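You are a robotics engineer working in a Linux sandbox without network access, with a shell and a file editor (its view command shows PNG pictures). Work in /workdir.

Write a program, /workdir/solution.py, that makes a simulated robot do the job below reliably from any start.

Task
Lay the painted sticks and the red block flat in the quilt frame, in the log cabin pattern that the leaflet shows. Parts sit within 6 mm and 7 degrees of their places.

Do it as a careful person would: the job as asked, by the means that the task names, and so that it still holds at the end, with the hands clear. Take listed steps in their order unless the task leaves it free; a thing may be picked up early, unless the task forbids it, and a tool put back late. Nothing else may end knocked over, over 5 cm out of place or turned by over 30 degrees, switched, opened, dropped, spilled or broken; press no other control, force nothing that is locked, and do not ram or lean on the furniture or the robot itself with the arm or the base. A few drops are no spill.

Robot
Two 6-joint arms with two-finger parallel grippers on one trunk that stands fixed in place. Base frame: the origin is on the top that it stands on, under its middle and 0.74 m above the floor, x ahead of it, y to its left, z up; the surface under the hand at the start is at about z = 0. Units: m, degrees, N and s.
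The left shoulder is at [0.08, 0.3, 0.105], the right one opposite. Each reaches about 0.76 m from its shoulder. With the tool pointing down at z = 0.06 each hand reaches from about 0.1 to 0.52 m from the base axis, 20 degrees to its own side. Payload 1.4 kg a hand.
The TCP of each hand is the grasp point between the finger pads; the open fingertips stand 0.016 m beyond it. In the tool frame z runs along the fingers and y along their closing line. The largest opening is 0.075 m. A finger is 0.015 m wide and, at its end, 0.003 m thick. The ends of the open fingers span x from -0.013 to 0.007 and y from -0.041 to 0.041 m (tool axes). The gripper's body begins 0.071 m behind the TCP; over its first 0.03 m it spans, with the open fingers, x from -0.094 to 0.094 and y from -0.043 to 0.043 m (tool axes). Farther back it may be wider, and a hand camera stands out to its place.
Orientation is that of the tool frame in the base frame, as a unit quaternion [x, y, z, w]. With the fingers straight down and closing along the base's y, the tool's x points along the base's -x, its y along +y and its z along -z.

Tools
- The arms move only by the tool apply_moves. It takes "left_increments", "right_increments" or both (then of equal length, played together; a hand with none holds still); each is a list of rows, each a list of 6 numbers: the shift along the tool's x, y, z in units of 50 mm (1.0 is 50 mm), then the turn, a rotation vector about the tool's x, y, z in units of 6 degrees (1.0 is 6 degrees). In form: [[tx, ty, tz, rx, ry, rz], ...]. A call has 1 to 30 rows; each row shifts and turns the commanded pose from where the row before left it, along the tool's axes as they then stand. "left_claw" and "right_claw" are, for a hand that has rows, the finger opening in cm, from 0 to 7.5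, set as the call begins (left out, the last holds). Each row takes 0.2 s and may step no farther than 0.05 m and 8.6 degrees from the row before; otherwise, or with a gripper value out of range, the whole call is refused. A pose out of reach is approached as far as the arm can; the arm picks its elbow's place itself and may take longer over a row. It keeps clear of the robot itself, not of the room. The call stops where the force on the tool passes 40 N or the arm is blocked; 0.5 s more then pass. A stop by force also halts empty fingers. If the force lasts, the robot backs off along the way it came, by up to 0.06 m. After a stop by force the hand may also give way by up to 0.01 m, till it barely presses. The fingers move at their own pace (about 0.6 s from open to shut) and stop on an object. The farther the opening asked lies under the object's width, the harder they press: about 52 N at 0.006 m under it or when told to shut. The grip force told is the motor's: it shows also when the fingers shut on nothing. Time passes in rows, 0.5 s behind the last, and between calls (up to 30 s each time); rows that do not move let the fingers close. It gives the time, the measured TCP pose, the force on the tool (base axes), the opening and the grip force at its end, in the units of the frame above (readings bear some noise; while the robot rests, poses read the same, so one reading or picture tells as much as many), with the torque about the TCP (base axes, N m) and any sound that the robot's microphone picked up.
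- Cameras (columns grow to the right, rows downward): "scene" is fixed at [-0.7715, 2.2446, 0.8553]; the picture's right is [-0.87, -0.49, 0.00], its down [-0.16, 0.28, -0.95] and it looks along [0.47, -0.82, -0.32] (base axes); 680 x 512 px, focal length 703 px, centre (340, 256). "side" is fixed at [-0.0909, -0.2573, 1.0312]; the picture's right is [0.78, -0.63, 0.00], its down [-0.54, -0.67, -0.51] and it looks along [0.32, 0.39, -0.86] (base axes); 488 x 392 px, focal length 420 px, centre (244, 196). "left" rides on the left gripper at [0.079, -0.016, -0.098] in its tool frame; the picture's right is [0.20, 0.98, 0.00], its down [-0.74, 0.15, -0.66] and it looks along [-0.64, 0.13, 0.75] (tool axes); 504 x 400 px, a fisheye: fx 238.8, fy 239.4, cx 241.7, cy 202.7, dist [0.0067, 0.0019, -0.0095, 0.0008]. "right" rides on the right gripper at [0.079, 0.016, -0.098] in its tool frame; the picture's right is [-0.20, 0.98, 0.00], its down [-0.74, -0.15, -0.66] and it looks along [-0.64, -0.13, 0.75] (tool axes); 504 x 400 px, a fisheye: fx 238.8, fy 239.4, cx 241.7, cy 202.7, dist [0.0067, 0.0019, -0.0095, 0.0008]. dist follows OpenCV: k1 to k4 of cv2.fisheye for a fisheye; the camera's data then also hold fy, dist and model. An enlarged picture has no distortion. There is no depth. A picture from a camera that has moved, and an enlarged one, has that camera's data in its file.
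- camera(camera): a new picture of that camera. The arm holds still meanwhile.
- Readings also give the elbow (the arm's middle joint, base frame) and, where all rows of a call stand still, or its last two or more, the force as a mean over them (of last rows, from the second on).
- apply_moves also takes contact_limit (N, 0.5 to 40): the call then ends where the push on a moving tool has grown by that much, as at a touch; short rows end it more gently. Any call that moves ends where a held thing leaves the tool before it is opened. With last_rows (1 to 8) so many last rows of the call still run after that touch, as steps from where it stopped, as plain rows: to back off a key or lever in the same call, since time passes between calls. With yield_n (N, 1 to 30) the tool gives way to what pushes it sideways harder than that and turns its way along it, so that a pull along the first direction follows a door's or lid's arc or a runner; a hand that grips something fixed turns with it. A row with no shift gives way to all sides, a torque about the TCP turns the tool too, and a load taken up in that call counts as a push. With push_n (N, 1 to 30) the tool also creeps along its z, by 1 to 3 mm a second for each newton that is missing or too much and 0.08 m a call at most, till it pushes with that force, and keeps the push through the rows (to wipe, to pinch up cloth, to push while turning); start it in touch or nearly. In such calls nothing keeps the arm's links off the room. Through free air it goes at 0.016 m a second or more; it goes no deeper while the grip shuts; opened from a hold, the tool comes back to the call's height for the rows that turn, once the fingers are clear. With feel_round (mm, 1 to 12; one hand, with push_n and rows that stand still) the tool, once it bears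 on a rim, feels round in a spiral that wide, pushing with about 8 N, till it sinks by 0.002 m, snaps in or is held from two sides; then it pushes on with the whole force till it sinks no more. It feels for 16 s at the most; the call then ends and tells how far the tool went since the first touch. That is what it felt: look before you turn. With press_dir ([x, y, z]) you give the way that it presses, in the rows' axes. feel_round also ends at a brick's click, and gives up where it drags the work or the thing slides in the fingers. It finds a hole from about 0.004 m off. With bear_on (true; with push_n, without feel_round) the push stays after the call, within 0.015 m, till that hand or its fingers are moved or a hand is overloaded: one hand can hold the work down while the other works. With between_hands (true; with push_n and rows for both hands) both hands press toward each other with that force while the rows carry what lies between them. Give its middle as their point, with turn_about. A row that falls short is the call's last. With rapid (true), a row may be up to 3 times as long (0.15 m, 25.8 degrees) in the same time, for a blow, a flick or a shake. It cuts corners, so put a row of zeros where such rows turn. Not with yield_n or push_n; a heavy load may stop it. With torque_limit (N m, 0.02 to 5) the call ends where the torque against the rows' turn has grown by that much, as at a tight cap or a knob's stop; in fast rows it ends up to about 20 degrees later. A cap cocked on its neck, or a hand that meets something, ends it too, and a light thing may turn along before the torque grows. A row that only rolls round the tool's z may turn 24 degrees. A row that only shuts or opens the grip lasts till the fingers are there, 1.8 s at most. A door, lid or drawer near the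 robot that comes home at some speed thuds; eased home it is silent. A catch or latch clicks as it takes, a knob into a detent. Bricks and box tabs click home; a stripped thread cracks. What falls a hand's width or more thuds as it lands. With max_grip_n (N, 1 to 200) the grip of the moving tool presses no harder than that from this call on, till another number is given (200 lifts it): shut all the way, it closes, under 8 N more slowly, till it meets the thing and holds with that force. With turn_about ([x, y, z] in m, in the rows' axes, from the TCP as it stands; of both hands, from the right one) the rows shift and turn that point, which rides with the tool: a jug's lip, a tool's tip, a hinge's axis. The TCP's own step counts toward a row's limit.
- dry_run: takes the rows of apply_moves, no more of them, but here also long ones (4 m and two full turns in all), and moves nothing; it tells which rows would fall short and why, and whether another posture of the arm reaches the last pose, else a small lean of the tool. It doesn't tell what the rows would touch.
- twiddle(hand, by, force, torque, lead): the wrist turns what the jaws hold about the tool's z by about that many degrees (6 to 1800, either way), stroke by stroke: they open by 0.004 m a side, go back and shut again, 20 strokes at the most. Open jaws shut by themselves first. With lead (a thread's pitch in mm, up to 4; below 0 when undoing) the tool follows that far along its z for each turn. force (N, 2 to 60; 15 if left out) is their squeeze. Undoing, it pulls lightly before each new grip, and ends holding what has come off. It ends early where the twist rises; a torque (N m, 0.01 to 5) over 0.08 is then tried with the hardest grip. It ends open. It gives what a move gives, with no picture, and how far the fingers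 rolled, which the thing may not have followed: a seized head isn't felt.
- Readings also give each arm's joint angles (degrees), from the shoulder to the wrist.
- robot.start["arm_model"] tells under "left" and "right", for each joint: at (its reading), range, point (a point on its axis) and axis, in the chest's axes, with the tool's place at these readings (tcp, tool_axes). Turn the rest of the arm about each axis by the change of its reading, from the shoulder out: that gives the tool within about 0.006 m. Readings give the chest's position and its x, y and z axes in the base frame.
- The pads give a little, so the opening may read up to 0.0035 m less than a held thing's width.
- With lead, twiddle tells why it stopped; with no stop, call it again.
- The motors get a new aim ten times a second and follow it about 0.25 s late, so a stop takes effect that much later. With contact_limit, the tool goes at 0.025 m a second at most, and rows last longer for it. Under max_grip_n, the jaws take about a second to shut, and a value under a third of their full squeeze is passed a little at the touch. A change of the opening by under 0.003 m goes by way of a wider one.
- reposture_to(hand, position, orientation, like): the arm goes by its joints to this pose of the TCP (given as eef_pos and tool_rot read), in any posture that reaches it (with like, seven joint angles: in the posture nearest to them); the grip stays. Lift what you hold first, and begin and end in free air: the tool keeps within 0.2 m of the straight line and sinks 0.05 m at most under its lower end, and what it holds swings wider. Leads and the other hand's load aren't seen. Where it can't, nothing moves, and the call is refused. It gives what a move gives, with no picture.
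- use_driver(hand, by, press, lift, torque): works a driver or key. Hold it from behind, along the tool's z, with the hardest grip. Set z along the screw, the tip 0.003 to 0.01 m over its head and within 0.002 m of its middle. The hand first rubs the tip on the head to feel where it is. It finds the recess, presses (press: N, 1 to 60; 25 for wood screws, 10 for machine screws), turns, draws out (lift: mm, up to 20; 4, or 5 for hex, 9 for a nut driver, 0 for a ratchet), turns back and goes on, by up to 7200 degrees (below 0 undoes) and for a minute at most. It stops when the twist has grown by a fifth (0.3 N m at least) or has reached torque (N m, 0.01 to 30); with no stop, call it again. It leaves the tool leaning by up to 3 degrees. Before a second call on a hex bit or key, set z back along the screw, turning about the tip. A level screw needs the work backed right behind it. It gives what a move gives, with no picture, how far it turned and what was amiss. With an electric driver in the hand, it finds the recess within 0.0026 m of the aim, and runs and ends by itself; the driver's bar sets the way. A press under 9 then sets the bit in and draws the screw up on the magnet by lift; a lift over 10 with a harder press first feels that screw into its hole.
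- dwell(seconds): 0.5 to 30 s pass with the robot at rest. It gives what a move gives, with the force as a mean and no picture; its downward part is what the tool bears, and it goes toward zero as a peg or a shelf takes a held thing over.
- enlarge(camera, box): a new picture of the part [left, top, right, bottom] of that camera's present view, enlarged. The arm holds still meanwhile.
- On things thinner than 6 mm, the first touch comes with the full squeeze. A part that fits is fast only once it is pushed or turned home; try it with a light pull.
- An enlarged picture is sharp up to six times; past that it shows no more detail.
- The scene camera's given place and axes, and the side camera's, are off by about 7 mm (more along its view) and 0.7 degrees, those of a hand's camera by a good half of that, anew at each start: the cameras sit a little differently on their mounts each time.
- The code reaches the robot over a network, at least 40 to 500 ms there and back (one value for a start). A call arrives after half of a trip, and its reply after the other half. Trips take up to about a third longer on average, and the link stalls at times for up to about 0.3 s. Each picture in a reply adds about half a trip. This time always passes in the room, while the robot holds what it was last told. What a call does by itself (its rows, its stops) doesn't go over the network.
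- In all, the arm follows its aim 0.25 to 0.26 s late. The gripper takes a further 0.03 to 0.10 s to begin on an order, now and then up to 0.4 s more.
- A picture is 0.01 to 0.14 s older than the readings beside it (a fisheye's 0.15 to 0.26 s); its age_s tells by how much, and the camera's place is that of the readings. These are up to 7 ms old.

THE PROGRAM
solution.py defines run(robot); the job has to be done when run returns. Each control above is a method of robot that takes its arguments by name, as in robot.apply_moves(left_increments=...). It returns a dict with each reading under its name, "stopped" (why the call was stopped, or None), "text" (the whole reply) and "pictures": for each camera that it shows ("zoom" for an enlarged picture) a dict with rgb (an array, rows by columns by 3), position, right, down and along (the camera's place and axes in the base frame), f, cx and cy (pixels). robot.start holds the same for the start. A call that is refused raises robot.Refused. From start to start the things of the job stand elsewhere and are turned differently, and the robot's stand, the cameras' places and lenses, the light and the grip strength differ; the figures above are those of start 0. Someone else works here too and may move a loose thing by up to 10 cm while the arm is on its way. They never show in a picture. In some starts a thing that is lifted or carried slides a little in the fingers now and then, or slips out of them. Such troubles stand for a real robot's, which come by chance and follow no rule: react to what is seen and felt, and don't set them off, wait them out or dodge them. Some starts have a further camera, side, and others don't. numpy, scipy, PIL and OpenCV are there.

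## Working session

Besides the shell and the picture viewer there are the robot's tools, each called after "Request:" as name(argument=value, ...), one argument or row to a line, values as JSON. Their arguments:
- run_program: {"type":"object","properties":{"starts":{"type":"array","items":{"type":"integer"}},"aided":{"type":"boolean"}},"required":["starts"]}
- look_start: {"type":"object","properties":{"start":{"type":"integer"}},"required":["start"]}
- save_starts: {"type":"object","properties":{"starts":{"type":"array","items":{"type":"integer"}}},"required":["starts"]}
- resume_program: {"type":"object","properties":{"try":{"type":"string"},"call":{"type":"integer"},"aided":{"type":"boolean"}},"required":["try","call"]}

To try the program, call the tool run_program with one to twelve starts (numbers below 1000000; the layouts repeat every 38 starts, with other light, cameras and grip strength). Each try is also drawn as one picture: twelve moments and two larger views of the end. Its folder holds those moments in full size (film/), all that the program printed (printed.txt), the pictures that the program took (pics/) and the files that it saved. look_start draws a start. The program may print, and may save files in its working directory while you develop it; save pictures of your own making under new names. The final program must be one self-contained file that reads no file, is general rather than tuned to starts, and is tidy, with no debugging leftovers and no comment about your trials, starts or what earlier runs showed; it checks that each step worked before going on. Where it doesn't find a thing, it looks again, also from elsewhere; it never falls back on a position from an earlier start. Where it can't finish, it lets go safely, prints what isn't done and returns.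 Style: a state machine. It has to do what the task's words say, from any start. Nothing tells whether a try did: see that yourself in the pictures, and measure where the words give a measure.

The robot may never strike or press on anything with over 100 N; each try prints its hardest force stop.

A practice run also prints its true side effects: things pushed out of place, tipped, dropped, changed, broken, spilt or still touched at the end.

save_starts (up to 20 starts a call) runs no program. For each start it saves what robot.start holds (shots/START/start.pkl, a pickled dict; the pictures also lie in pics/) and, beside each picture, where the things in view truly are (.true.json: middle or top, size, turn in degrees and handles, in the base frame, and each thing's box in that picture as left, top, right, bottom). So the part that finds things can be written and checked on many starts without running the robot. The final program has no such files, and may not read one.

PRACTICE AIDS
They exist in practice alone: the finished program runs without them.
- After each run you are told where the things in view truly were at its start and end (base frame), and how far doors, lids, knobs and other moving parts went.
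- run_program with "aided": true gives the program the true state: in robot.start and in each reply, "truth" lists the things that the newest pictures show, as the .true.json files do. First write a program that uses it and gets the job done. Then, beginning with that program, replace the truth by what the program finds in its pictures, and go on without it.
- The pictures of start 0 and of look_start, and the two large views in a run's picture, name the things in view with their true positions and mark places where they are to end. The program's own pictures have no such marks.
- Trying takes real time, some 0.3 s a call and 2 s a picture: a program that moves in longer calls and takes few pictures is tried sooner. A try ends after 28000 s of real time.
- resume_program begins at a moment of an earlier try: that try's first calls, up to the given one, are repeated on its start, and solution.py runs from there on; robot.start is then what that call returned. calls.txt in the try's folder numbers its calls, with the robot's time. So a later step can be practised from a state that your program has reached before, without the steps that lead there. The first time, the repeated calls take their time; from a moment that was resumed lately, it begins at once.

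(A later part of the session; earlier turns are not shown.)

```bash
cd /workdir; cat src/p50_calibration.py src/p60_arm.py src/p70_world.py
```

```text
# --------------------------------------------------------------------------- calibration

# One finger in tool axes, from its inner face outward, and the housing behind both.
FINGER = MM * np.array([(7, 0, 16), (-5, 0, 16), (7, 3, 16), (-5, 3, 16), (10, 7, -13), (-30, 7, -13),
                        (14, 22, -52), (-30, 22, -52), (14, 0, -66), (-30, 0, -66), (14, 22, -66)])
HOUSING = MM * np.stack(grid((-20, 24), (-52, 0, 52), (-60, -150)), -1)
FINGER_APEX = MM * np.array([5.3, 1.7, 13.2])


def both_fingers(points, opening):
    return (points + (0, opening / 2, 0)) * np.array([[(1, -1, 1)], [(1, 1, 1)]])


@dataclass
class Shot:
    """A picture with the arm's readings, each joint's last direction, the finger opening,
    and the boxes of the robot that may hide things."""

    model: "ArmModel"
    rgb: np.ndarray
    readings: np.ndarray
    trend: np.ndarray
    opening: float
    screens: list

    def picture(self):
        model = self.model
        camera = model.tool(self.readings, self.trend) @ model.mount()
        return Picture(self.rgb, model.lens, camera, model.blind_spot(self.opening))


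class ArmModel:
    """Where an arm's tool and camera truly are, given its motors' readings."""

    ZEROS, MOUNT, SAG, PLAY, STAND = np.split(np.arange(29), [6, 12, 18, 24])
    USUAL = np.r_[np.zeros(12), DEG * np.array([0, 0.04, 0.04, 0.3, 0.45, 0]),
                  DEG * np.array([0.14, 0.04, 0.03, 0.03, 0.06, 0.14]), 0, 0, -3.5 * MM, 0, -0.85 * DEG]
    SPREAD = np.r_[DEG * np.array([0.7, 0.6, 1.2, 2.2, 2.2, 2.4]), [2.5 * MM] * 3, [0.3 * DEG] * 3,
                   DEG * np.array([0.01, 0.05, 0.2, 0.2, 0.3, 0.01]), [0.07 * DEG] * 6,
                   MM * np.array([7, 3, 2.5]), [0.25 * DEG] * 2]

    def __init__(self, start, hand):
        data = start["pictures"][hand]
        self.kinematics, self.lens = Kinematics(start, hand), Lens(data)
        camera = make_pose(data["position"], np.c_[data["right"], data["down"], data["along"]])
        self.given_mount = inv(self.kinematics.forward(self.kinematics.read(start, hand))) @ camera
        self.errors = self.USUAL.copy()
        self.fingertips = None
        rows, columns = data["rgb"].shape[:2]
        self.size = rows, columns
        self.border = self.lens.all_rays[..., 2] < np.cos(61 * DEG)

    def stand(self, errors):
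        ahead, left, lift, roll, pitch = np.moveaxis(errors[..., self.STAND], -1, 0)
        x, y = self.kinematics.base
        return shift(x + ahead, y + left, lift) @ turn(0, roll) @ turn(1, pitch) @ shift(-x, -y)

    def slack(self, joints, trend, errors):
        return (errors[..., self.ZEROS] + errors[..., self.SAG] * self.kinematics.load(joints)
                - errors[..., self.PLAY] * trend)

    def tool(self, readings, trend=0.0, errors=None):
        errors = self.errors if errors is None else errors
        return self.stand(errors) @ self.kinematics.forward(readings + self.slack(readings, trend, errors))

    def mount(self, errors=None):
        return self.given_mount @ from_vector((self.errors if errors is None else errors)[..., self.MOUNT])

    def readings_for(self, pose):
        """The readings at which the tool truly has this pose."""
        joints = self.kinematics.inverse(inv(self.stand(self.errors)) @ pose)
        return joints - self.slack(joints - self.errors[self.ZEROS], 0.0, self.errors)

    def blind_spot(self, opening):
        """The pixels that the gripper may cover, and those outside the lens's circle."""
        mask = np.zeros(self.size, np.uint8)
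        for points in (*both_fingers(FINGER, opening), HOUSING):
            pixels = self.lens.project(carry(inv(self.mount()), points))
            cv2.fillConvexPoly(mask, cv2.convexHull(np.round(pixels).astype(np.int32)), 1)
        margin = 7 if self.fingertips else 21
        return (cv2.dilate(mask, np.ones((margin, margin))) > 0) | self.border

    def tip_pixels(self, opening, errors):
        return self.lens.project(carry(inv(self.mount(errors)), both_fingers(FINGER_APEX, opening)[:, 0]))

    def find_fingertips(self, shots):
        """The open fingers are what stays dark in all pictures; note where their tips show."""
        grey = np.percentile([shot.rgb.mean(2) / np.median(shot.rgb) for shot in shots], 70, axis=0)
        offsets = np.stack(np.meshgrid(*[np.arange(-26, 26, 0.25)] * 2), -1)
        opening, tips = shots[-1].opening, []
        for expected in self.tip_pixels(opening, self.errors):
            patch = sample(grey.astype(np.float32), expected + offsets)
            dark = patch < (patch.min() + np.median(patch[:40])) / 2
            _, labels, stats, _ = cv2.connectedComponentsWithStats(dark.astype(np.uint8))
            finger = offsets[labels == 1 + stats[1:, cv2.CC_STAT_AREA].argmax()]
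            tips.append(expected + finger[finger[:, 1] < finger[:, 1].min() + 1].mean(0))
        self.fingertips = opening, np.array(tips)


class Sighting:
    """A flat-lying thing as one shot shows it, with the weight that each direction deserves."""

    NOISE = np.diag(np.r_[[0.3 * MM] * 3, [0.07 * DEG] * 3] ** 2)
    VAGUE = np.diag(np.r_[[30 * MM] * 3, [15 * DEG] * 3] ** -2.0)

    def __init__(self, thing, shot, picture, fit, height, score):
        self.thing, self.shot, self.pose, self.height = thing, shot, fit.pose, height
        self.range = np.linalg.norm(fit.pose[:3, 3] - picture.camera[:3, 3])
        self.score, self.merit = score, score / self.range ** 2
        self.seen = inv(picture.camera) @ fit.pose
        covariance = np.linalg.inv(fit.weight + self.VAGUE)
        self.bias = covariance @ fit.pull
        lever = np.eye(6)
        lever[:3, 3:] = np.cross(np.eye(3), inv(self.seen)[:3, 3])
        self.root = np.linalg.cholesky(np.linalg.inv(covariance + lever @ self.NOISE @ lever.T)).T


def calibrate(models, sightings):
    """Solve the arms' errors: things lie flat, and mostly stay put from one sighting to the next."""
    size, count = len(ArmModel.USUAL), len(sightings)
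    first = size * len(models)
    heights = np.array([each.height for each in sightings])
    seen, bias, root = (np.array([getattr(each, key) for each in sightings]) for key in ("seen", "bias", "root"))
    poses = np.array([each.shot.model.tool(each.shot.readings, each.shot.trend) @ each.shot.model.mount()
                      for each in sightings]) @ seen
    places = np.c_[poses[:, :2, 3], yaw_of(poses)]
    links, last = [], {}
    for index, each in enumerate(sightings):
        if each.thing in last:
            links.append((last[each.thing], index))
        last[each.thing] = index
    nudges = 1e-5 * np.eye(size + 4, size + 3, -1)[:, None]
    for tolerance in (300, 100, 30, 15, 8, 5, 4, 4):
        normal, gradient = np.zeros((first + 3 * count,) * 2), np.zeros(first + 3 * count)

        def add(columns, slope, miss, limit=np.inf):
            trust = 1 / (1 + miss @ miss / limit ** 2) ** 2
            normal[np.ix_(columns, columns)] += trust * slope.T @ slope + 1e-3 * np.eye(len(columns))
            gradient[columns] += trust * slope.T @ miss

        for number, model in enumerate(models):
            own = number * size + np.arange(size)
            errors = model.errors + nudges[..., :size]
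            add(own, np.diag(1 / model.SPREAD), (model.errors - model.USUAL) / model.SPREAD)
            if model.fingertips:
                opening, tips = model.fingertips
                misses = (model.tip_pixels(opening, errors[:size + 1, 0]) - tips).reshape(-1, 4) / 0.5
                add(own, (misses[1:] - misses[0]).T / 1e-5, misses[0])
            mine = [index for index, each in enumerate(sightings) if each.shot.model is model]
            if not mine:
                continue
            readings, trends = (np.array([getattr(sightings[index].shot, key) for index in mine])
                                for key in ("readings", "trend"))
            cameras = model.tool(readings, trends, errors) @ model.mount(errors)
            flat = flat_pose(*np.moveaxis(places[mine] + nudges[..., size:], -1, 0), heights[mine])
            misses = np.einsum("nij,pnj->npi", root[mine], to_vector(inv(cameras @ seen[mine]) @ flat) - bias[mine])
            for index, miss in zip(mine, misses):
                add(np.r_[own, first + 3 * index + np.arange(3)], (miss[1:] - miss[0]).T / 1e-5, miss[0], 2 * tolerance)
        for before, after in links:
            scale = 1 / np.array([0.3 * MM, 0.3 * MM, 0.2 * DEG])
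            moved = places[after] - places[before]
            moved[2] = wrap(moved[2], sightings[after].thing.period)
            add(first + np.add.outer([3 * before, 3 * after], np.arange(3)).ravel(),
                np.hstack([np.diag(-scale), np.diag(scale)]), moved * scale, tolerance)
        change = -np.linalg.solve(normal, gradient)
        for model, errors in zip(models, change[:first].reshape(-1, size)):
            model.errors = model.errors + errors
        places += change[first:].reshape(-1, 3)
    for each, place in zip(sightings, places):
        each.pose = flat_pose(*place, each.height)


# --------------------------------------------------------------------------- arm control

OPEN, SHUT = 75 * MM, 0.0
TIP = 16 * MM


class Trouble(Exception):
    """A step did not go as planned."""


class NoWay(Trouble):
    """An arm could not get to where it was sent, but touched nothing."""


def subdivide(corners, count):
    """The polyline through the corners, with this many steps to each leg."""
    steps = np.linspace(0, len(corners) - 1, (len(corners) - 1) * count + 1)
    return np.stack([np.interp(steps, np.arange(len(corners)), column) for column in corners.T], -1)


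class Arm:
    """One arm: where it is, what it holds, and how it is moved."""

    # How far friction keeps each joint behind its command, going down and going up; and more for each N m.
    LAG = DEG * np.array([(-0.27, -0.28, -0.61, -0.44, -0.45, -0.39), (0.24, 0.3, 0.47, 0.4, 0.45, 0.37)])
    LOAD_LAG = DEG * np.outer((-0.07, 0.047), np.eye(6)[1])
    ROW_UNITS = np.r_[[50 * MM] * 3, [6 * DEG] * 3]

    def __init__(self, robot, hand):
        self.robot, self.hand = robot, hand
        self.model = ArmModel(robot.start, hand)
        self.kinematics = self.model.kinematics
        self.trend = np.zeros(6)
        self.held = self.hold = None
        self.note(robot.start)
        self.aim = self.rest = self.readings

    @property
    def tool(self):
        return self.model.tool(self.readings, self.trend)

    def note(self, reply):
        self.readings = self.kinematics.read(reply, self.hand)
        self.opening = reply[f"{self.hand}_finger_gap"]

    def lag(self, readings):
        return self.LAG + self.LOAD_LAG * np.abs(self.kinematics.load(readings))

    def anchor(self):
        """Make the commanded pose the one that the arm has now."""
        self.aim = self.readings
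        pose = self.kinematics.forward(self.aim)
        with contextlib.suppress(self.robot.Refused):
            self.note(self.robot.reposture_to(hand=self.hand, position=pose[:3, 3].tolist(),
                                              orientation=Rotation.from_matrix(pose[:3, :3]).as_quat().tolist()))

    def resync(self):
        """In free air, anchor the arm if it rests farther from its aim than friction accounts for."""
        lead = self.aim - self.readings
        if np.abs(lead - np.clip(lead, *self.lag(self.readings))).max() > 0.9 * DEG:
            self.anchor()

    def steps(self, path):
        poses = self.kinematics.forward(path)
        return to_vector(inv(poses[:-1]) @ poses[1:])

    def rows(self, aims):
        return {f"{self.hand}_increments": (self.steps(np.vstack([self.aim, aims])) / self.ROW_UNITS).tolist()}

    def send(self, aims, opening=None):
        claw = {} if opening is None else {f"{self.hand}_claw": 100 * float(opening)}
        reply = self.robot.apply_moves(**self.rows(aims), **claw)
        self.note(reply)
        self.aim = self.readings if reply["stopped"] else aims[-1]
        if reply["stopped"]:
            raise Trouble(f"the {self.hand} arm was stopped: {reply['stopped']}")
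        if self.held and self.opening < 2 * self.held.half[1] - 6 * MM:
            raise Trouble("it is no longer in the fingers")
        if "out of reach" in reply["text"] and np.abs(self.aim - self.readings).max() > 2 * DEG:
            self.anchor()
            raise NoWay(f"the {self.hand} arm fell short of its mark")

    def follow(self, waypoints, opening=None, speed=0.17):
        """Go through these joint readings, easing in and out and leading each joint by its lag."""
        path = subdivide(np.vstack([self.readings, waypoints]), 16)
        if not np.isfinite(path).all():
            raise NoWay(f"a pose is out of the {self.hand} arm's reach")
        steps = self.steps(path)
        effort = np.max([np.linalg.norm(steps[:, :3], axis=1) / (0.2 * speed),
                         np.linalg.norm(steps[:, 3:], axis=1) / (5.4 * DEG),
                         np.abs(np.diff(path, axis=0)).max(1) / (8 * DEG)], 0)
        count = int(effort.sum()) + 4
        pace = np.minimum(np.minimum(np.arange(1, count + 1) / 2, np.arange(count - 0.5, 0, -1) / 3), 1)
        marks = effort.sum() * np.r_[0, np.cumsum(pace) / pace.sum(), 1]
        path = np.stack([np.interp(marks, np.r_[0, np.cumsum(effort)], column) for column in path.T], -1)
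        (down, up), pull, aims = self.lag(path[-1]), np.zeros(6), []
        for change, readings in zip(np.diff(path, axis=0), path[1:]):
            pull = np.clip(pull + change / (0.6 * DEG), -1, 1)
            self.trend = np.clip(self.trend + change / (0.15 * DEG), -1, 1)
            aims.append(readings + np.where(pull > 0, up, -down) * pull)
        for first in range(0, len(aims), 30):
            self.send(np.array(aims[first:first + 30]), None if first else opening)

    def go(self, poses, speed=0.05):
        """Take the tool through these poses; gives what it misses the last by, in base axes."""
        poses = np.reshape(poses, (-1, 4, 4))
        self.follow(self.model.readings_for(poses), speed=speed)
        return self.tool[:3, 3] - poses[-1, :3, 3]

    def settle(self, pose, within=1.8 * MM, speed=0.1):
        """Bring the tool to a pose, with further goes if the first is not exact; gives the last miss."""
        for _ in range(3):
            miss = self.go(pose, speed=speed)
            if np.linalg.norm(miss) < within:
                break
        return miss

    def set_fingers(self, opening):
        self.send(np.tile(self.aim, (2, 1)), opening)

    def allows(self, waypoints):
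        """Whether the robot's own guard against touching itself lets the arm go this way."""
        path = subdivide(np.vstack([self.aim, waypoints]), 30 // len(waypoints))
        return "would fall short" not in self.robot.dry_run(**self.rows(path[1:]))["text"]

    def look(self, screens):
        rgb = self.robot.camera(camera=self.hand)["pictures"][self.hand]["rgb"]
        return Shot(self.model, rgb, self.readings, self.trend, self.opening, screens + self.link_solids(self.readings)[:1])

    def raised(self, readings, height):
        """The same posture, swung up at the shoulder by about this height."""
        reach = np.linalg.norm(self.kinematics.forward(readings)[..., :2, 3] - self.kinematics.base, axis=-1)
        return readings - np.multiply.outer(height / np.maximum(reach, 0.2), np.eye(6)[1])

    def tucked(self, readings):
        """A posture with the same azimuth and roll that holds the hand high and near the base."""
        pose = shift(*self.kinematics.base) @ shift(0.26, 0, 0.13) @ turn(1, -8 * DEG) @ DOWN
        return np.r_[readings[0], self.kinematics.inverse(pose)[1:5], readings[5]]

    def stand_solids(self):
        place = shift(*self.kinematics.base)
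        return [(place, MM * np.array([36, 100, 6])), (place, MM * np.array([36, 38, 140]))]

    def link_solids(self, readings):
        """Boxes round the upper arm, the forearm, the wrist and the hand."""
        frames = self.kinematics.frames(readings)
        links = [(frame @ shift(z=length / 2), np.array([0.04, 0.045, length / 2 + 0.04]))
                 for frame, length in zip(frames, self.kinematics.links)]
        return links + [(frames[-1] @ shift(z=-0.09), np.array([0.1, 0.05, 0.11]))]


# --------------------------------------------------------------------------- the table

# Points on a finger's skin (from its inner face outward) and on the gripper's body and camera.
FINGER_SKIN = MM * np.array([(x, y, z) for z, back, front, thick in [
    (16, -5, 7, 3), (11, -9, 7.5, 3.7), (6, -14, 8, 4.4), (-2, -21, 9, 5.5), (-13, -30, 10, 7),
    (-32, -30, 12, 14), (-52, -30, 14, 22)] for x in np.linspace(back, front, 4) for y in (0, thick)])
HAND_SKIN = MM * np.vstack([np.stack(grid(*axes), -1) for axes in [
    (np.linspace(-94, 20, 5), (-45, -22, 0, 22, 45), [-71]), ((-94, -37, 20), (-45, 45), (-110, -150)),
    ((68, 100), (-40, -20, 0, 20, 40), [-85]), ([100], (-40, 0, 40), [-130])]])
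FAR = 30 * MM
# The foot of the robot's trunk, and the mast that leans back from it.
TRUNK = [(turn(2, k * np.pi / 3), MM * np.array([54, 31, 100])) for k in range(3)] + [
    (shift(-0.012, 0, 0.1) @ turn(1, -18 * DEG) @ shift(z=0.3), np.array([0.03, 0.03, 0.3]))]


def distances(points, solids, far=FAR):
    """Each point's distance from the nearest box, negative inside, and no more than far."""
    flat = points.reshape(-1, 3)
    nearest = np.full(len(flat), far)
    low, high = flat.min(0), flat.max(0)
    columns = flat.T.copy()
    for pose, half in solids:
        centre, extent = pose[:3, 3], np.abs(pose[:3, :3]) @ half + far
        if np.all(centre + extent > low) and np.all(centre - extent < high):
            near = np.flatnonzero(np.abs(columns[1] - centre[1]) < extent[1])
            for axis in (2, 0):
                near = near[np.abs(columns[axis, near] - centre[axis]) < extent[axis]]
            beyond = np.abs((flat[near] - centre) @ pose[:3, :3]) - half
            gap = np.linalg.norm(np.maximum(beyond, 0), axis=1) + np.minimum(beyond.max(1), 0)
            nearest[near] = np.minimum(nearest[near], gap)
    return nearest.reshape(points.shape[:-1])


def spine(part, count=9):
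    """Points along the middle of a part; it reaches part.half[1] beyond them."""
    return np.outer(np.linspace(-1, 1, count), (part.half[0] - part.half[1] / 2, 0, 0))


class World:
    """What is known of the table: the things on it and the room that the hands have."""

    def __init__(self, arms):
        self.arms, self.frame, self.parts = arms, make_frame(), make_parts()
        self.trays, self.leaflet, self.laid, self.frame_home = [], None, [], None
        tools = np.array([arm.tool[:3, 3] for arm in arms])
        self.start_area = np.array([tools.min(0), tools.max(0)]) + [(-0.11,), (0.11,)]

    def loose(self):
        return [part for part in self.parts if part not in self.laid]

    def things(self):
        return [thing for thing in (self.frame, self.leaflet, *self.trays, *self.loose())
                if thing and thing.pose is not None]

    def set_laid(self, parts):
        pose, self.laid, self.frame = self.frame.pose, parts, make_frame(parts)
        self.frame.pose = pose

    def offset(self, part, pose):
        """A pose's shift and turn from the part's slot, in the slot's axes."""
        offset = inv(self.frame.pose @ part.slot) @ pose
        return to_vector(offset @ turn(2, wrap(yaw_of(offset), part.period) - yaw_of(offset)))

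    def in_lane(self, part, pose):
        """Whether the part is the next one, and lies so that pushing and pressing will get it home."""
        along, gap, height, _, _, yaw = self.offset(part, pose)
        return (part is self.loose()[0] and abs(along) < 4 * MM and abs(yaw) < 12 * DEG and height < 14 * MM
                and -4 * MM < gap < self.leeway(part) + 4 * MM)

    def leeway(self, part):
        """How far from its wall a part can lie, with all parts before it in their slots."""
        ring, side = divmod(self.parts.index(part), 4)
        return 0.0 if part.is_block else (9 - 2 * ring - side // 2) * SECTION

    def floor(self, points):
        """The height that a part rests on at these points."""
        height = np.zeros(points.shape[:-1])
        for thing, level in [(tray, TRAY_FLOOR) for tray in self.trays] + [(self.frame, FRAME_FLOOR)]:
            if thing.pose is not None:
                height = np.where(thing.covers(points), level, height)
        return height

    def thing_solids(self, *ignored):
        return [solid for thing in self.things() if thing not in ignored for solid in thing.solids()]

    def robot_solids(self, arm, margin=0.0):
        """The robot's trunk and stands, and its other arm where that rests while this one works."""
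        other, = (each for each in self.arms if each is not arm)
        links = [(pose, half + margin) for pose, half in other.link_solids(other.rest)]
        return TRUNK + arm.stand_solids() + other.stand_solids() + links

    def solids(self, arm, *ignored):
        """Everything that the arm could touch."""
        return self.thing_solids(arm.held, *ignored) + self.robot_solids(arm, 25 * MM)

    def borders(self, points):
        """How far points lie within the area that is known to be open: that round the things."""
        corners = np.vstack([self.start_area] + [
            carry(pose, box_corners(half)) + (0, side, 0) for thing in self.things()
            for pose, half in thing.solids() for side in (-0.14, 0.14)])
        ahead = self.leaflet.pose[0, 3] + 0.2 if self.leaflet else self.start_area[1, 0]
        return np.min([points[..., 2], ahead - points[..., 0], points[..., 1] - corners[:, 1].min(),
                       corners[:, 1].max() - points[..., 1]], 0)

    def clearance(self, arm, readings, opening, *ignored):
        """The least gap between the arm and its surroundings, for each set of joint readings."""
        tools = arm.model.tool(readings)
        openings = np.broadcast_to(opening, len(readings))[:, None, None]
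        fingers = (FINGER_SKIN + openings * (0, 0.5, 0))[:, None] * np.array([[(1, -1, 1)], [(1, 1, 1)]])
        _, elbow, forearm, wrist, _ = (frame[:, None, :3, 3] for frame in arm.kinematics.frames(readings))
        links = np.hstack([elbow + np.linspace(0, 1, 5)[:, None] * (forearm - elbow), wrist])
        bulges = np.vstack([np.eye(3), -np.eye(3)]) * 0.04
        groups = [(carry(tools, fingers.reshape(len(tools), -1, 3)), 0.0), (carry(tools, HAND_SKIN), 5 * MM),
                  ((links[:, :, None] + bulges).reshape(len(tools), -1, 3), 5 * MM)]
        points = np.hstack([group for group, _ in groups])
        margins = np.concatenate([np.full(group.shape[1], margin) for group, margin in groups])
        gaps = np.minimum(distances(points, self.solids(arm, *ignored)), self.borders(points)) - margins
        lowest = points[np.arange(len(points)), points[..., 2].argmin(1)]
        return np.minimum(gaps.min(1), lowest[:, 2] - self.floor(lowest))

    def room(self, arm, readings, opening):
        """The clearance, counting what the arm holds as well."""
        gaps = self.clearance(arm, readings, opening)
        if arm.held:
            load = carry(arm.model.tool(readings) @ arm.hold, spine(arm.held))
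            around = np.minimum(distances(load, self.solids(arm), FAR + arm.held.half[1]), self.borders(load))
            gaps = np.minimum(gaps, around.min(1) - arm.held.half[1])
        return gaps

    def route(self, arm, goal, opening):
        """Waypoints to the goal that keep the arm and its load clear of everything."""
        start, tight = arm.readings, []
        detours = [[[], [arm.raised(end, 0.05)], [arm.raised(end, 0.04), arm.tucked(end)],
                    [arm.raised(end, 0.015), arm.tucked(end)],
                    [arm.raised(end, 0.03), arm.tucked(end), arm.tucked(end * (0.6, 1, 1, 1, 1, 0))]]
                   for end in (start, goal)]
        for first, last in sorted(itertools.product(range(5), repeat=2), key=sum):
            waypoints = np.array(detours[0][first] + detours[1][last][::-1] + [goal])
            path = subdivide(np.vstack([start, waypoints]), 14)
            gaps = self.room(arm, path, opening)
            tips = arm.model.tool(path)[:, :3, 3]
            ends = [gaps[k] - 2 * MM + 0.15 * np.linalg.norm(tips - tips[k], axis=1) for k in (0, -1)]
            lack = (np.min(ends + [np.full(len(path), 16 * MM)], 0) - gaps).max()
            if lack <= 0 and arm.allows(waypoints):
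                return waypoints
            if 0 < lack < 12 * MM:
                tight.append((lack, waypoints))
        for _, waypoints in sorted(tight, key=lambda way: way[0]):
            if arm.allows(waypoints):
                return waypoints
        raise NoWay(f"the {arm.hand} arm has no free way")
```

```bash
cd /workdir; cat src/p75_scout.py src/p80_planning.py
```

```text
# --------------------------------------------------------------------------- finding things

def spread(x, y, z, roll, pitch, yaw):
    """How unsure a guess is, in mm and degrees."""
    return np.r_[MM * np.array([x, y, z]), DEG * np.array([roll, pitch, yaw])]


def squared(part, hold):
    """A part's pose in the tool, with y across the pads, once they have centred it and turned it flat."""
    if part.is_block and abs(hold[1, 0]) > abs(hold[1, 1]):
        hold = hold @ turn(2, np.pi / 2)
    side = hold[:3, 1] * np.sign(hold[1, 1])
    out = from_vector(np.r_[0, 0, 0, np.cross(side, (0, 1, 0))]) @ hold
    out[1, 3] = 0.0
    return out


class Scout:
    """Turns pictures into beliefs about where the things are."""

    def __init__(self, world):
        self.world = world

    def sight_frame(self, shot, picture, rough=False):
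        """Search the whole picture for the frame."""
        frame = self.world.frame
        guesses = [guess for guess in picture.guesses(frame, 0.0, 6 * MM) if guess[0] > 0.05]
        for score, guess in sorted(guesses, key=lambda guess: -guess[0])[:2]:
            if np.linalg.norm(guess[:3, 3] - picture.camera[:3, 3]) < 0.55 and guess[0, 3] < 0.5:
                doubt, reach = (spread(40, 40, 25, 4, 4, 8), 40) if rough else (spread(20, 20, 3, 0.8, 0.8, 5), 15)
                fit = picture.fit(frame, guess, doubt, reach, shot.screens + self.held_solids())
                if fit.firm(0.55) if self.world.laid else fit.good():
                    return Sighting(frame, shot, picture, fit, 0.0, score)

    def held_solids(self):
        return [solid for arm in self.world.arms if arm.held for solid in arm.held.solids(arm.tool @ arm.hold)]

    def place_frame(self, pose, heading=0.0):
        """Believe in this pose of the frame; while it is empty, any side may be taken for the first."""
        world = self.world
        world.frame.pose = pose @ turn(2, heading + wrap(yaw_of(pose) - heading, world.frame.period) - yaw_of(pose))
        if world.frame_home is None or np.abs(to_vector(inv(world.frame_home) @ world.frame.pose)[:2]).max() > 0.03:
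            world.frame_home = world.frame.pose

    def track_frame(self, shot, picture):
        """Refresh the frame's pose; tells whether the picture shows it well enough."""
        world = self.world
        guess = flat_pose(*world.frame.pose[:2, 3], yaw_of(world.frame.pose))
        others = world.thing_solids(world.frame, *[arm.held for arm in world.arms]) + self.held_solids()
        fit = picture.fit(world.frame, guess, spread(6, 6, 2, 0.5, 0.5, 3), 12, shot.screens + others)
        found = fit if fit.firm(0.62) else self.sight_frame(shot, picture) or fit.firm(0.45) and fit
        if found:
            self.place_frame(found.pose, yaw_of(guess))
        return bool(found)

    def sight_parts(self, shot, picture, parts):
        """Search the whole picture for parts that lie flat; a patch counts for one part only."""
        world, eye, found = self.world, picture.camera[:3, 3], []
        screens = shot.screens + world.thing_solids(*world.trays, *world.parts)
        for part in parts:
            for score, guess in picture.guesses(part, part.rest + TRAY_FLOOR / 2, 2.5 * MM):
                if score < 0.12 or np.linalg.norm(guess[:3, 3] - eye) > 0.6:
                    continue
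                height = part.rest + world.floor(guess[:3, 3])
                guess[:3, 3] += (guess[:3, 3] - eye) * (height - guess[2, 3]) / (guess[2, 3] + part.rest - eye[2])
                guess[2, 3] = height
                fit = picture.fit(part, guess, spread(4, 4, 2.5, 0.6, 0.6, 4), 5, screens)
                if any(laid.covers(fit.pose[:3, 3], world.frame.pose @ laid.slot) for laid in world.laid):
                    continue
                if fit.good(4, 0.8) or fit.good(3, 0.7) and world.in_lane(part, fit.pose):
                    score = picture.agreement(part, fit.pose[None], 2.5 * MM)[0] * fit.support.min()
                    found.append(Sighting(part, shot, picture, fit, height, max(score, 0.01)))
        return [each for each in found if not any(
            other.score > each.score and other.thing.paint == each.thing.paint
            and other.thing.covers(each.pose[:3, 3], other.pose) for other in found)]

    def believe(self, part):
        """Settle on the place that most of the part's sightings agree on; gives those sightings."""
        if not part.sightings:
            part.pose = None
            return []
        centres = np.array([each.pose[:3, 3] for each in part.sightings])
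        agree = np.linalg.norm(centres[:, None] - centres, axis=-1) < 15 * MM
        votes = agree @ [each.merit for each in part.sightings]
        backers = list(itertools.compress(part.sightings, agree[votes.argmax()]))
        part.pose = max(backers, key=lambda each: each.merit).pose
        return backers

    def doubt(self, part):
        """Give up the place believed in."""
        backers = self.believe(part)
        part.sightings = [each for each in part.sightings if each not in backers]
        self.believe(part)

    def scan(self, shot, picture):
        """Note all loose parts that the picture shows; what is seen from close by outweighs the past."""
        held = [arm.held for arm in self.world.arms]
        found = self.sight_parts(shot, picture, [part for part in self.world.loose() if part not in held])
        for sighting in found:
            for older in sighting.thing.sightings:
                older.merit *= 0.05 if sighting.range < 0.3 else 0.7
            sighting.thing.sightings.append(sighting)
            self.believe(sighting.thing)
        return [sighting.thing for sighting in found]

    def track_part(self, shot, picture, part, guess):
        """Look for the part close to a guess; tells whether it is there."""
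        others = shot.screens + self.world.thing_solids(part)
        fit = picture.fit(part, guess, spread(3, 3, 2, 1, 1, 3), 7, others)
        found = fit.good(3, 0.7) or fit.good(2, 0.85) and part.paint in DARK_PAINTS
        if found:
            part.pose = fit.pose
        return found

    def track_hold(self, arm, picture):
        """Refresh how the held part sits in the fingers; tells whether it shows there."""
        guess = arm.tool @ arm.hold
        fit = picture.fit(arm.held, guess, spread(3, 0.7, 0.7, 0.7, 0.6, 0.6), 6)
        if not fit.good(3, 0.85):
            slid = picture.fit(arm.held, guess, spread(10, 1, 2, 1, 6, 1), 20)
            if slid.good(3, 0.75) and slid.support.sum() > fit.support.sum() + 0.45:
                fit = slid
        if fit.good(2, 0.65):
            arm.hold = inv(arm.tool) @ fit.pose
        return fit.good(2, 0.65)

    def view_quality(self, arm, readings, points, opening):
        """How well the camera shows each point (columns) from each posture (rows), from 0 to 1."""
        model = arm.model
        cameras = model.tool(readings) @ model.mount()
        pixels = model.lens.project(carry(inv(cameras), points))
        covered = cv2.dilate(model.blind_spot(opening).astype(np.float32), np.ones((9, 9)), borderValue=1)
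        rays = cameras[:, None, :3, 3] - points
        ranges = np.linalg.norm(rays, axis=-1)
        return (sample(covered, pixels) < 0.5) * np.minimum(0.25 / ranges, 1) * np.sqrt(np.abs(rays[..., 2]) / ranges)


# --------------------------------------------------------------------------- planning

HOVER = 26 * MM
RELEASE = 7 * MM


def hand_poses(along, heading, pitch, lean, height):
    """Tool poses in a part's axes, with the lowest corner of the shut fingers at this height."""
    height = height + 6 * MM * np.abs(np.sin(pitch)) + 3 * MM * np.abs(np.sin(lean))
    return (shift(along, 0, height) @ turn(2, heading) @ turn(0, lean) @ turn(1, pitch) @ DOWN
            @ shift(0, 0, -TIP))


def grasps(part, exact):
    """Ways to hold a part, with their costs. Those that are not exact only serve to move it."""
    span = max(part.half[0] - (22 if exact else 10) * MM, 0)
    along, heading, pitch, lean, skew, depth = grid(
        np.linspace(-span, span, 7 if span > 20 * MM else 3 if span else 1),
        np.arange(0, 2 * np.pi, part.period), DEG * np.arange(-45, 46, 7.5),
        *([[0], [0], [8 * MM if part.is_block else 11 * MM]] if exact else
          [DEG * np.arange(-18, 19, 9), DEG * np.array([-16, 0, 16]), MM * np.array([7, 10, 13])]))
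    costs = ((along / 0.05) ** 2 + (pitch / 0.5) ** 2 + (lean / 0.2) ** 2 + (skew / 0.2) ** 2
             + (not exact) * ((15 * MM - depth) / (4 * MM)) ** 2)
    depth = depth + (3 * MM + part.half[1] / 2) * np.abs(np.sin(lean))
    return hand_poses(along, heading + skew, pitch, lean, part.half[2] - depth), costs


@dataclass
class Way:
    """A way into a part's slot: the end (a corner of the block) that leads, the gap that is left
    for a finger at its side, and by how much the part is turned round."""

    part: Part
    lead: np.ndarray
    gap: float
    flip: float

    @property
    def ends(self):
        """The leading and the other end, in the slot's axes."""
        return np.outer((1, -1), np.r_[self.lead, 0] * self.part.half)

    @property
    def ledges(self):
        """How high above the frame's floor the rim or the neighbour stands at each end."""
        beyond = carry(self.part.slot, self.ends + 5 * MM * np.sign(self.ends))
        return np.where(np.abs(beyond[:, :2]).max(1) > FRAME_INNER, FRAME_TOP - FRAME_FLOOR - 1 * MM, SECTION)

    @property
    def release_height(self):
        return 9.5 * MM if self.part.is_block else -1 * MM

    def stages(self, frame):
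        """The part's poses on its way in: it hovers, the leading end dips in and slides to its wall,
        the other end dips in, and it goes down."""
        (near, far), length, last = self.ledges, 2 * self.part.half[0], self.release_height
        dip = min(length / 6, 9 * MM)
        low, over = max(near - dip, 1.5 * MM), far + 4 * MM + 0.02 * length
        advance, front, back = np.array([
            (-5 * MM, near + 10 * MM, over + 14 * MM), (-5 * MM, low, over), (0, low, over),
            (0, low - 1 * MM, max(far - dip, 1.5 * MM) - 1 * MM), (0, last, last)]).T
        slope = np.arcsin((back - front) / length)
        corner = self.ends[0] - (0, 0, self.part.half[2])
        return (frame @ self.part.slot @ shift(*corner)
                @ shift(advance * self.lead[0], advance * self.lead[1] + self.gap, front)
                @ turn(1, self.lead[0] * slope) @ turn(0, -self.lead[1] * slope) @ shift(*-corner) @ turn(2, self.flip))

    def heights(self, frame, pose):
        """How high above the frame's floor the ends of the part are in this pose."""
        return carry(inv(frame @ self.part.slot) @ pose @ turn(2, -self.flip), self.ends)[:, 2]


@dataclass
class Pick:
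    """A way to take a part: the tool's pose in the part's axes and the opening to come with."""

    arm: Arm
    grasp: np.ndarray
    opening: float
    direct: bool


class Planner:
    """Chooses among sampled hand poses by reach and clearance; after failures it chooses less strictly."""

    def __init__(self, world, use):
        self.world, self.use, self.random = world, use, np.random.default_rng(0)
        self.whim, self.failures = 0, []

    def costs(self, arm, poses, opening, *ignored):
        """Dear near a joint's end, an obstacle or a pose that has failed; infinite where the tool cannot be."""
        tools = poses.reshape(-1, 4, 4)
        readings = arm.model.readings_for(tools)
        room = arm.kinematics.room(readings)
        gaps = np.zeros(len(room))
        openings = np.broadcast_to(opening, poses.shape[:-2]).ravel()
        reachable = np.flatnonzero(room > 0)
        for first in range(0, len(reachable), 1000):
            some = reachable[first:first + 1000]
            gaps[some] = self.world.clearance(arm, readings[some], openings[some], *ignored)
        costs = (8 * DEG / (np.abs(room) + 4 * DEG)) ** 2 + (4 * MM / np.maximum(gaps, 0.5 * MM)) ** 2
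        for failed in (tool for culprit, tool in self.failures if culprit is arm):
            apart = ((tools - failed) ** 2).sum(1)
            costs += np.exp(-apart[:, 3] / 0.06 ** 2) * (2 + 4 * np.exp(-apart[:, :3].sum(1) / 0.15))
        return np.where(gaps > 0.7 * MM, costs, np.inf).reshape(poses.shape[:-2])

    def ranked(self, costs, count):
        """Indices of the cheapest finite costs."""
        costs = costs + self.whim * self.random.random(costs.shape)
        order = np.argsort(costs, axis=None)[:count]
        return [np.unravel_index(index, costs.shape) for index in order if np.isfinite(costs.flat[index])]

    def permitted(self, arm, pose):
        """Whether the robot lets the arm come down to this pose, once the other arm is out of the way."""
        self.use(arm)
        goal = arm.model.readings_for(pose)
        above = [arm.tucked(end * (0.6, 1, 1, 1, 1, 1)) for end in (arm.readings, goal)]
        return arm.allows(np.array([*above, arm.raised(goal, HOVER), goal]))

    def pick_costs(self, arm, part, tools):
        """The cost of coming down on the part with each tool pose, and the best opening for it.
        The fingers must be free all the way from that opening to the part's sides."""
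        openings = 2 * part.half[1] + MM * np.array([8, 12, 17])
        free = arm.kinematics.room(arm.model.readings_for(shift(z=HOVER) @ tools)) > -2 * DEG
        free[free] = np.isfinite(self.costs(arm, tools[free], 2 * part.half[1] + 1 * MM, part))
        costs = np.full((len(tools), len(openings)), np.inf)
        costs[free] = self.costs(arm, np.repeat(tools[free, None], len(openings), 1), openings)
        blocked_before = np.isinf(costs[:, 1]) & np.isinf(costs[:, 0])
        costs[blocked_before] = np.inf
        return costs.min(1), openings[costs.argmin(1)]

    def ways_in(self, part):
        """The ways into the part's slot, with their costs.
        It is cheaper to press towards where the frame stood at first, so that it does not wander."""
        gaps = [gap for gap in MM * np.array([12, 26, 42]) if gap < self.world.leeway(part) - 20 * MM] or [0.0]
        ways = [Way(part, np.array(lead), gap, flip) for gap in gaps for flip in np.arange(0, 2 * np.pi, part.period)
                for lead in itertools.product((-1, 1), (-1, 1) if part.is_block else (0,))]
        astray = (inv(self.world.frame.pose @ part.slot) @ self.world.frame_home @ part.slot)[:2, 3]
        return ways, np.array([60 * way.gap + 0.5 * (way.lead @ astray < -5 * MM) for way in ways])

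    def slot_costs(self, arm, part, held_by):
        """The cost of laying the part, for each way in (rows) and each grasp (columns)."""
        ways, costs = self.ways_in(part)
        stages = np.array([way.stages(self.world.frame.pose)[[0, 2, 4]] for way in ways])
        tools = stages[:, :, None] @ held_by
        return costs[:, None] + self.costs(arm, tools, 2 * part.half[1] + RELEASE, part).max(1)

    def way_in(self, arm, part, grasp):
        """The best way in that the robot permits with this grasp, or None."""
        ways, _ = self.ways_in(part)
        for index, _ in self.ranked(self.slot_costs(arm, part, grasp[None]), 6):
            if self.permitted(arm, ways[index].stages(self.world.frame.pose)[-1] @ grasp):
                return ways[index]

    def direct_pick(self, part):
        """A grasp with which one arm can both take the part and lay it."""
        held_by, base_costs = grasps(part, exact=True)
        costs, openings = zip(*(self.pick_costs(arm, part, part.pose @ held_by) for arm in self.world.arms))
        costs = np.array(costs) + base_costs
        for arm, row in zip(self.world.arms, costs):
            if np.isfinite(row).any():
                row[np.isfinite(row)] += self.slot_costs(arm, part, held_by[np.isfinite(row)]).min(0)
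        for side, index in self.ranked(np.where(costs < 14 + 4 * self.whim, costs, np.inf), 8):
            arm, grasp = self.world.arms[side], held_by[index]
            if self.permitted(arm, part.pose @ grasp) and self.way_in(arm, part, grasp):
                return Pick(arm, grasp, openings[side][index], True)

    def relay_pick(self, part):
        """A grasp with which an arm can take the part to a handier spot."""
        held_by, base_costs = grasps(part, exact=False)
        costs, openings = zip(*(self.pick_costs(arm, part, part.pose @ held_by) for arm in self.world.arms))
        for side, index in self.ranked(np.array(costs) + base_costs, 60)[::4]:
            arm, grasp = self.world.arms[side], held_by[index]
            if self.permitted(arm, part.pose @ grasp) and self.spot(arm, part, grasp) is not None:
                return Pick(arm, grasp, openings[side][index], False)

    def spot(self, arm, part, grasp):
        """A free spot where the arm can put the part down, and from which it can then be laid."""
        world = self.world
        x, y, yaw = grid(np.arange(0.1, 0.5, 0.02), np.arange(-0.45, 0.65, 0.02), DEG * np.arange(0, 360, 15))
        spots = flat_pose(x, y, yaw)
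        spots[:, 2, 3] = world.floor(spots[:, :3, 3]) + part.rest
        room = distances(carry(spots, spine(part, 13)), world.solids(arm, part), FAR + part.half[1]).min(1) - part.half[1]
        spots, room = spots[room > 12 * MM], room[room > 12 * MM]
        costs = self.reach_costs(arm, spots @ grasp) + 300 * np.maximum(21 * MM - room, 0)
        costs += 3 * np.linalg.norm(spots[:, :2, 3] - world.frame.pose[:2, 3], axis=1)
        costs += 40 * np.maximum(0.19 - np.linalg.norm(spots[:, :2, 3], axis=1), 0)
        spots, costs = spots[np.isfinite(costs)], costs[np.isfinite(costs)]
        held_by, base_costs = grasps(part, exact=True)
        onward = np.full(len(spots), 30.0)
        for other in world.arms:
            laying = self.slot_costs(other, part, held_by).min(0) + base_costs
            for index, in self.ranked(laying, 60)[::3]:
                onward = np.minimum(onward, laying[index] + self.reach_costs(other, spots @ held_by[index]))
        best = np.array(self.ranked(costs + onward, 200), int).ravel()
        costs = (costs + onward)[best] + self.costs(arm, spots[best] @ grasp, 2 * part.half[1] + RELEASE, part)
        return next((spot for index in self.ranked(costs, 30)[::3]
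                     if self.permitted(arm, (spot := spots[best[index]]) @ grasp)), None)

    def reach_costs(self, arm, tools):
        """A quick cost from reach alone, keeping away from the arm's base."""
        room = arm.kinematics.room(arm.model.readings_for(shift(z=HOVER) @ tools))
        free = (room > 2 * DEG) & (np.linalg.norm(tools[:, :2, 3] - arm.kinematics.base, axis=1) > 0.2)
        return np.where(free, (14 * DEG / (np.abs(room) + 4 * DEG)) ** 2, np.inf)

    def shove(self, part, start, end, headings, leans=(0,), ignored=()):
        """An arm and two tool poses that take its shut fingertips from start to end (poses of the tips)."""
        heading, pitch, lean = grid(headings, DEG * np.arange(-45, 46, 15), leans)
        tools = np.array([start, end])[:, None] @ hand_poses(0, heading, pitch, lean, 0)
        costs = np.array([self.costs(arm, tools[0], SHUT, *ignored) + self.costs(arm, tools[1], SHUT, part, *ignored)
                          for arm in self.world.arms]) + (pitch / 0.5) ** 2 + (lean / 0.2) ** 2
        for side, index in self.ranked(costs, 10):
            arm = self.world.arms[side]
            if self.permitted(arm, tools[1, index]):
                return arm, tools[:, index]
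        raise Trouble(f"no hand can push the {part.name}")

    def tug(self, part):
        """An arm, and the tool poses with which its shut fingers draw the part to a handier place."""
        centre = part.pose[:3, 3]
        arm = min(self.world.arms, key=lambda arm: abs(np.linalg.norm(centre[:2] - arm.kinematics.base) - 0.36))
        bearing, length = grid(DEG * np.arange(0, 360, 15), np.arange(0.03, 0.14, 0.025))
        moves = np.linspace(0, 1, 6)[:, None] * (length * [np.cos(bearing), np.sin(bearing), 0 * length]).T[:, None]
        sweep = carry(part.pose, spine(part)) + moves[:, :, None]
        room = distances(sweep, self.world.solids(arm, part), 21 * MM + part.half[1]).min(-1) - part.half[1]
        reach = np.linalg.norm((centre + moves[:, -1])[:, :2] - arm.kinematics.base, axis=1)
        costs = 100 * np.maximum(np.abs(reach - 0.36) - 0.14, 0) - 150 * room[:, -1] + 5 * length
        costs[room.min(1) < np.minimum(room[:, 0], 6 * MM) - 1 * MM] = np.inf
        ways = moves[:, -1] / length[:, None]
        edges = (part.half[:2] / (np.abs(ways @ part.pose[:3, :2]) + 1e-9)).min(1)
        # Best hook the fingertips behind the part; failing that, bear on its top.
        for behind, count in [(edges + 9 * MM, 6), (0 * edges, 20), (5 * MM - edges, 20)]:
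            for index, in self.ranked(costs, count):
                tips = centre + moves[index] - behind[index] * ways[index] + (0, 0, part.half[2] - 9 * MM)
                tools = self.stroke(arm, part, tips)
                if tools is not None:
                    return arm, tools
        raise Trouble("no hand can get at it")

    def stroke(self, arm, part, tips):
        """Tool poses that take the shut fingertips through these points, leaning no more than they must."""
        x, y = (tips[:, :2] - arm.kinematics.base).T
        tilts, rolls = grid(DEG * np.array([-40, -20, 0, 20, 40]), DEG * np.arange(-90, 91, 30))
        pitches = DEG * np.arange(0, 68, 4)
        tools = ((shift(*tips.T) @ turn(2, np.arctan2(y, x)))[:, None] @ turn(1, -pitches) @ DOWN
                 @ (turn(0, tilts) @ turn(2, rolls))[:, None, None] @ shift(0, 0, -TIP))
        costs = self.costs(arm, tools, SHUT, part) + 4 * pitches
        for best, in self.ranked(costs.min(2).max(1) + 3 * np.abs(tilts), 1):
            return tools[best, np.arange(len(tips)), costs[best].argmin(1)]

    def outlooks(self, arm, count=1500):
        """Sampled postures that hold the camera well above the table and clear of everything."""
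        azimuth, out, height, pitch, tilt, roll = self.random.uniform(
            (-105 * DEG, 0.19, 0.1, -40 * DEG, -22 * DEG, -108 * DEG), (105 * DEG, 0.45, 0.27, 10 * DEG, 22 * DEG, 108 * DEG),
            (count, 6)).T
        readings = arm.kinematics.inverse(shift(*arm.kinematics.base) @ turn(2, azimuth) @ shift(out, 0, height)
                                          @ turn(1, pitch) @ turn(0, tilt) @ DOWN @ turn(2, roll))
        readings = readings[arm.kinematics.room(readings) > 2 * DEG]
        return readings[self.world.clearance(arm, readings, OPEN) > 22 * MM]

    def over(self, pose, current):
        """An arm (the current one if it is handy) and a tool pose that points at a place."""
        options = []
        for arm in self.world.arms:
            x, y = pose[:2, 3] - arm.kinematics.base
            tools = shift(*pose[:3, 3]) @ turn(2, np.arctan2(y, x)) @ turn(1, DEG * np.arange(30, -46, -15)) @ DOWN
            costs = self.costs(arm, shift(z=2 * HOVER) @ tools, OPEN) + 3 * (1 + tools[:, 2, 2]) + 2 * (arm is not current)
            options.append((costs.min(), arm, tools[costs.argmin()]))
        return min(options, key=lambda option: option[0])[1:]

    def nearby(self, arm, tool, count=300):
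        """Sampled postures some way above a tool pose, with what it costs to stray to each."""
        strays = self.random.normal(size=(count, 6)) * self.random.random((count, 1))
        readings = arm.raised(arm.model.readings_for(tool) + strays * DEG * np.array([6, 0, 8, 12, 8, 15]),
                              self.random.uniform(0.04, 0.13, count))
        fine = np.flatnonzero(arm.kinematics.room(readings) > 0)
        if len(fine):
            fine = fine[self.world.room(arm, readings[fine], arm.opening if arm.held else OPEN) > 15 * MM]
        if len(fine) < 5:
            return (outlooks := self.outlooks(arm)), np.zeros(len(outlooks))
        return readings[fine], np.linalg.norm(strays[fine], axis=1)
```

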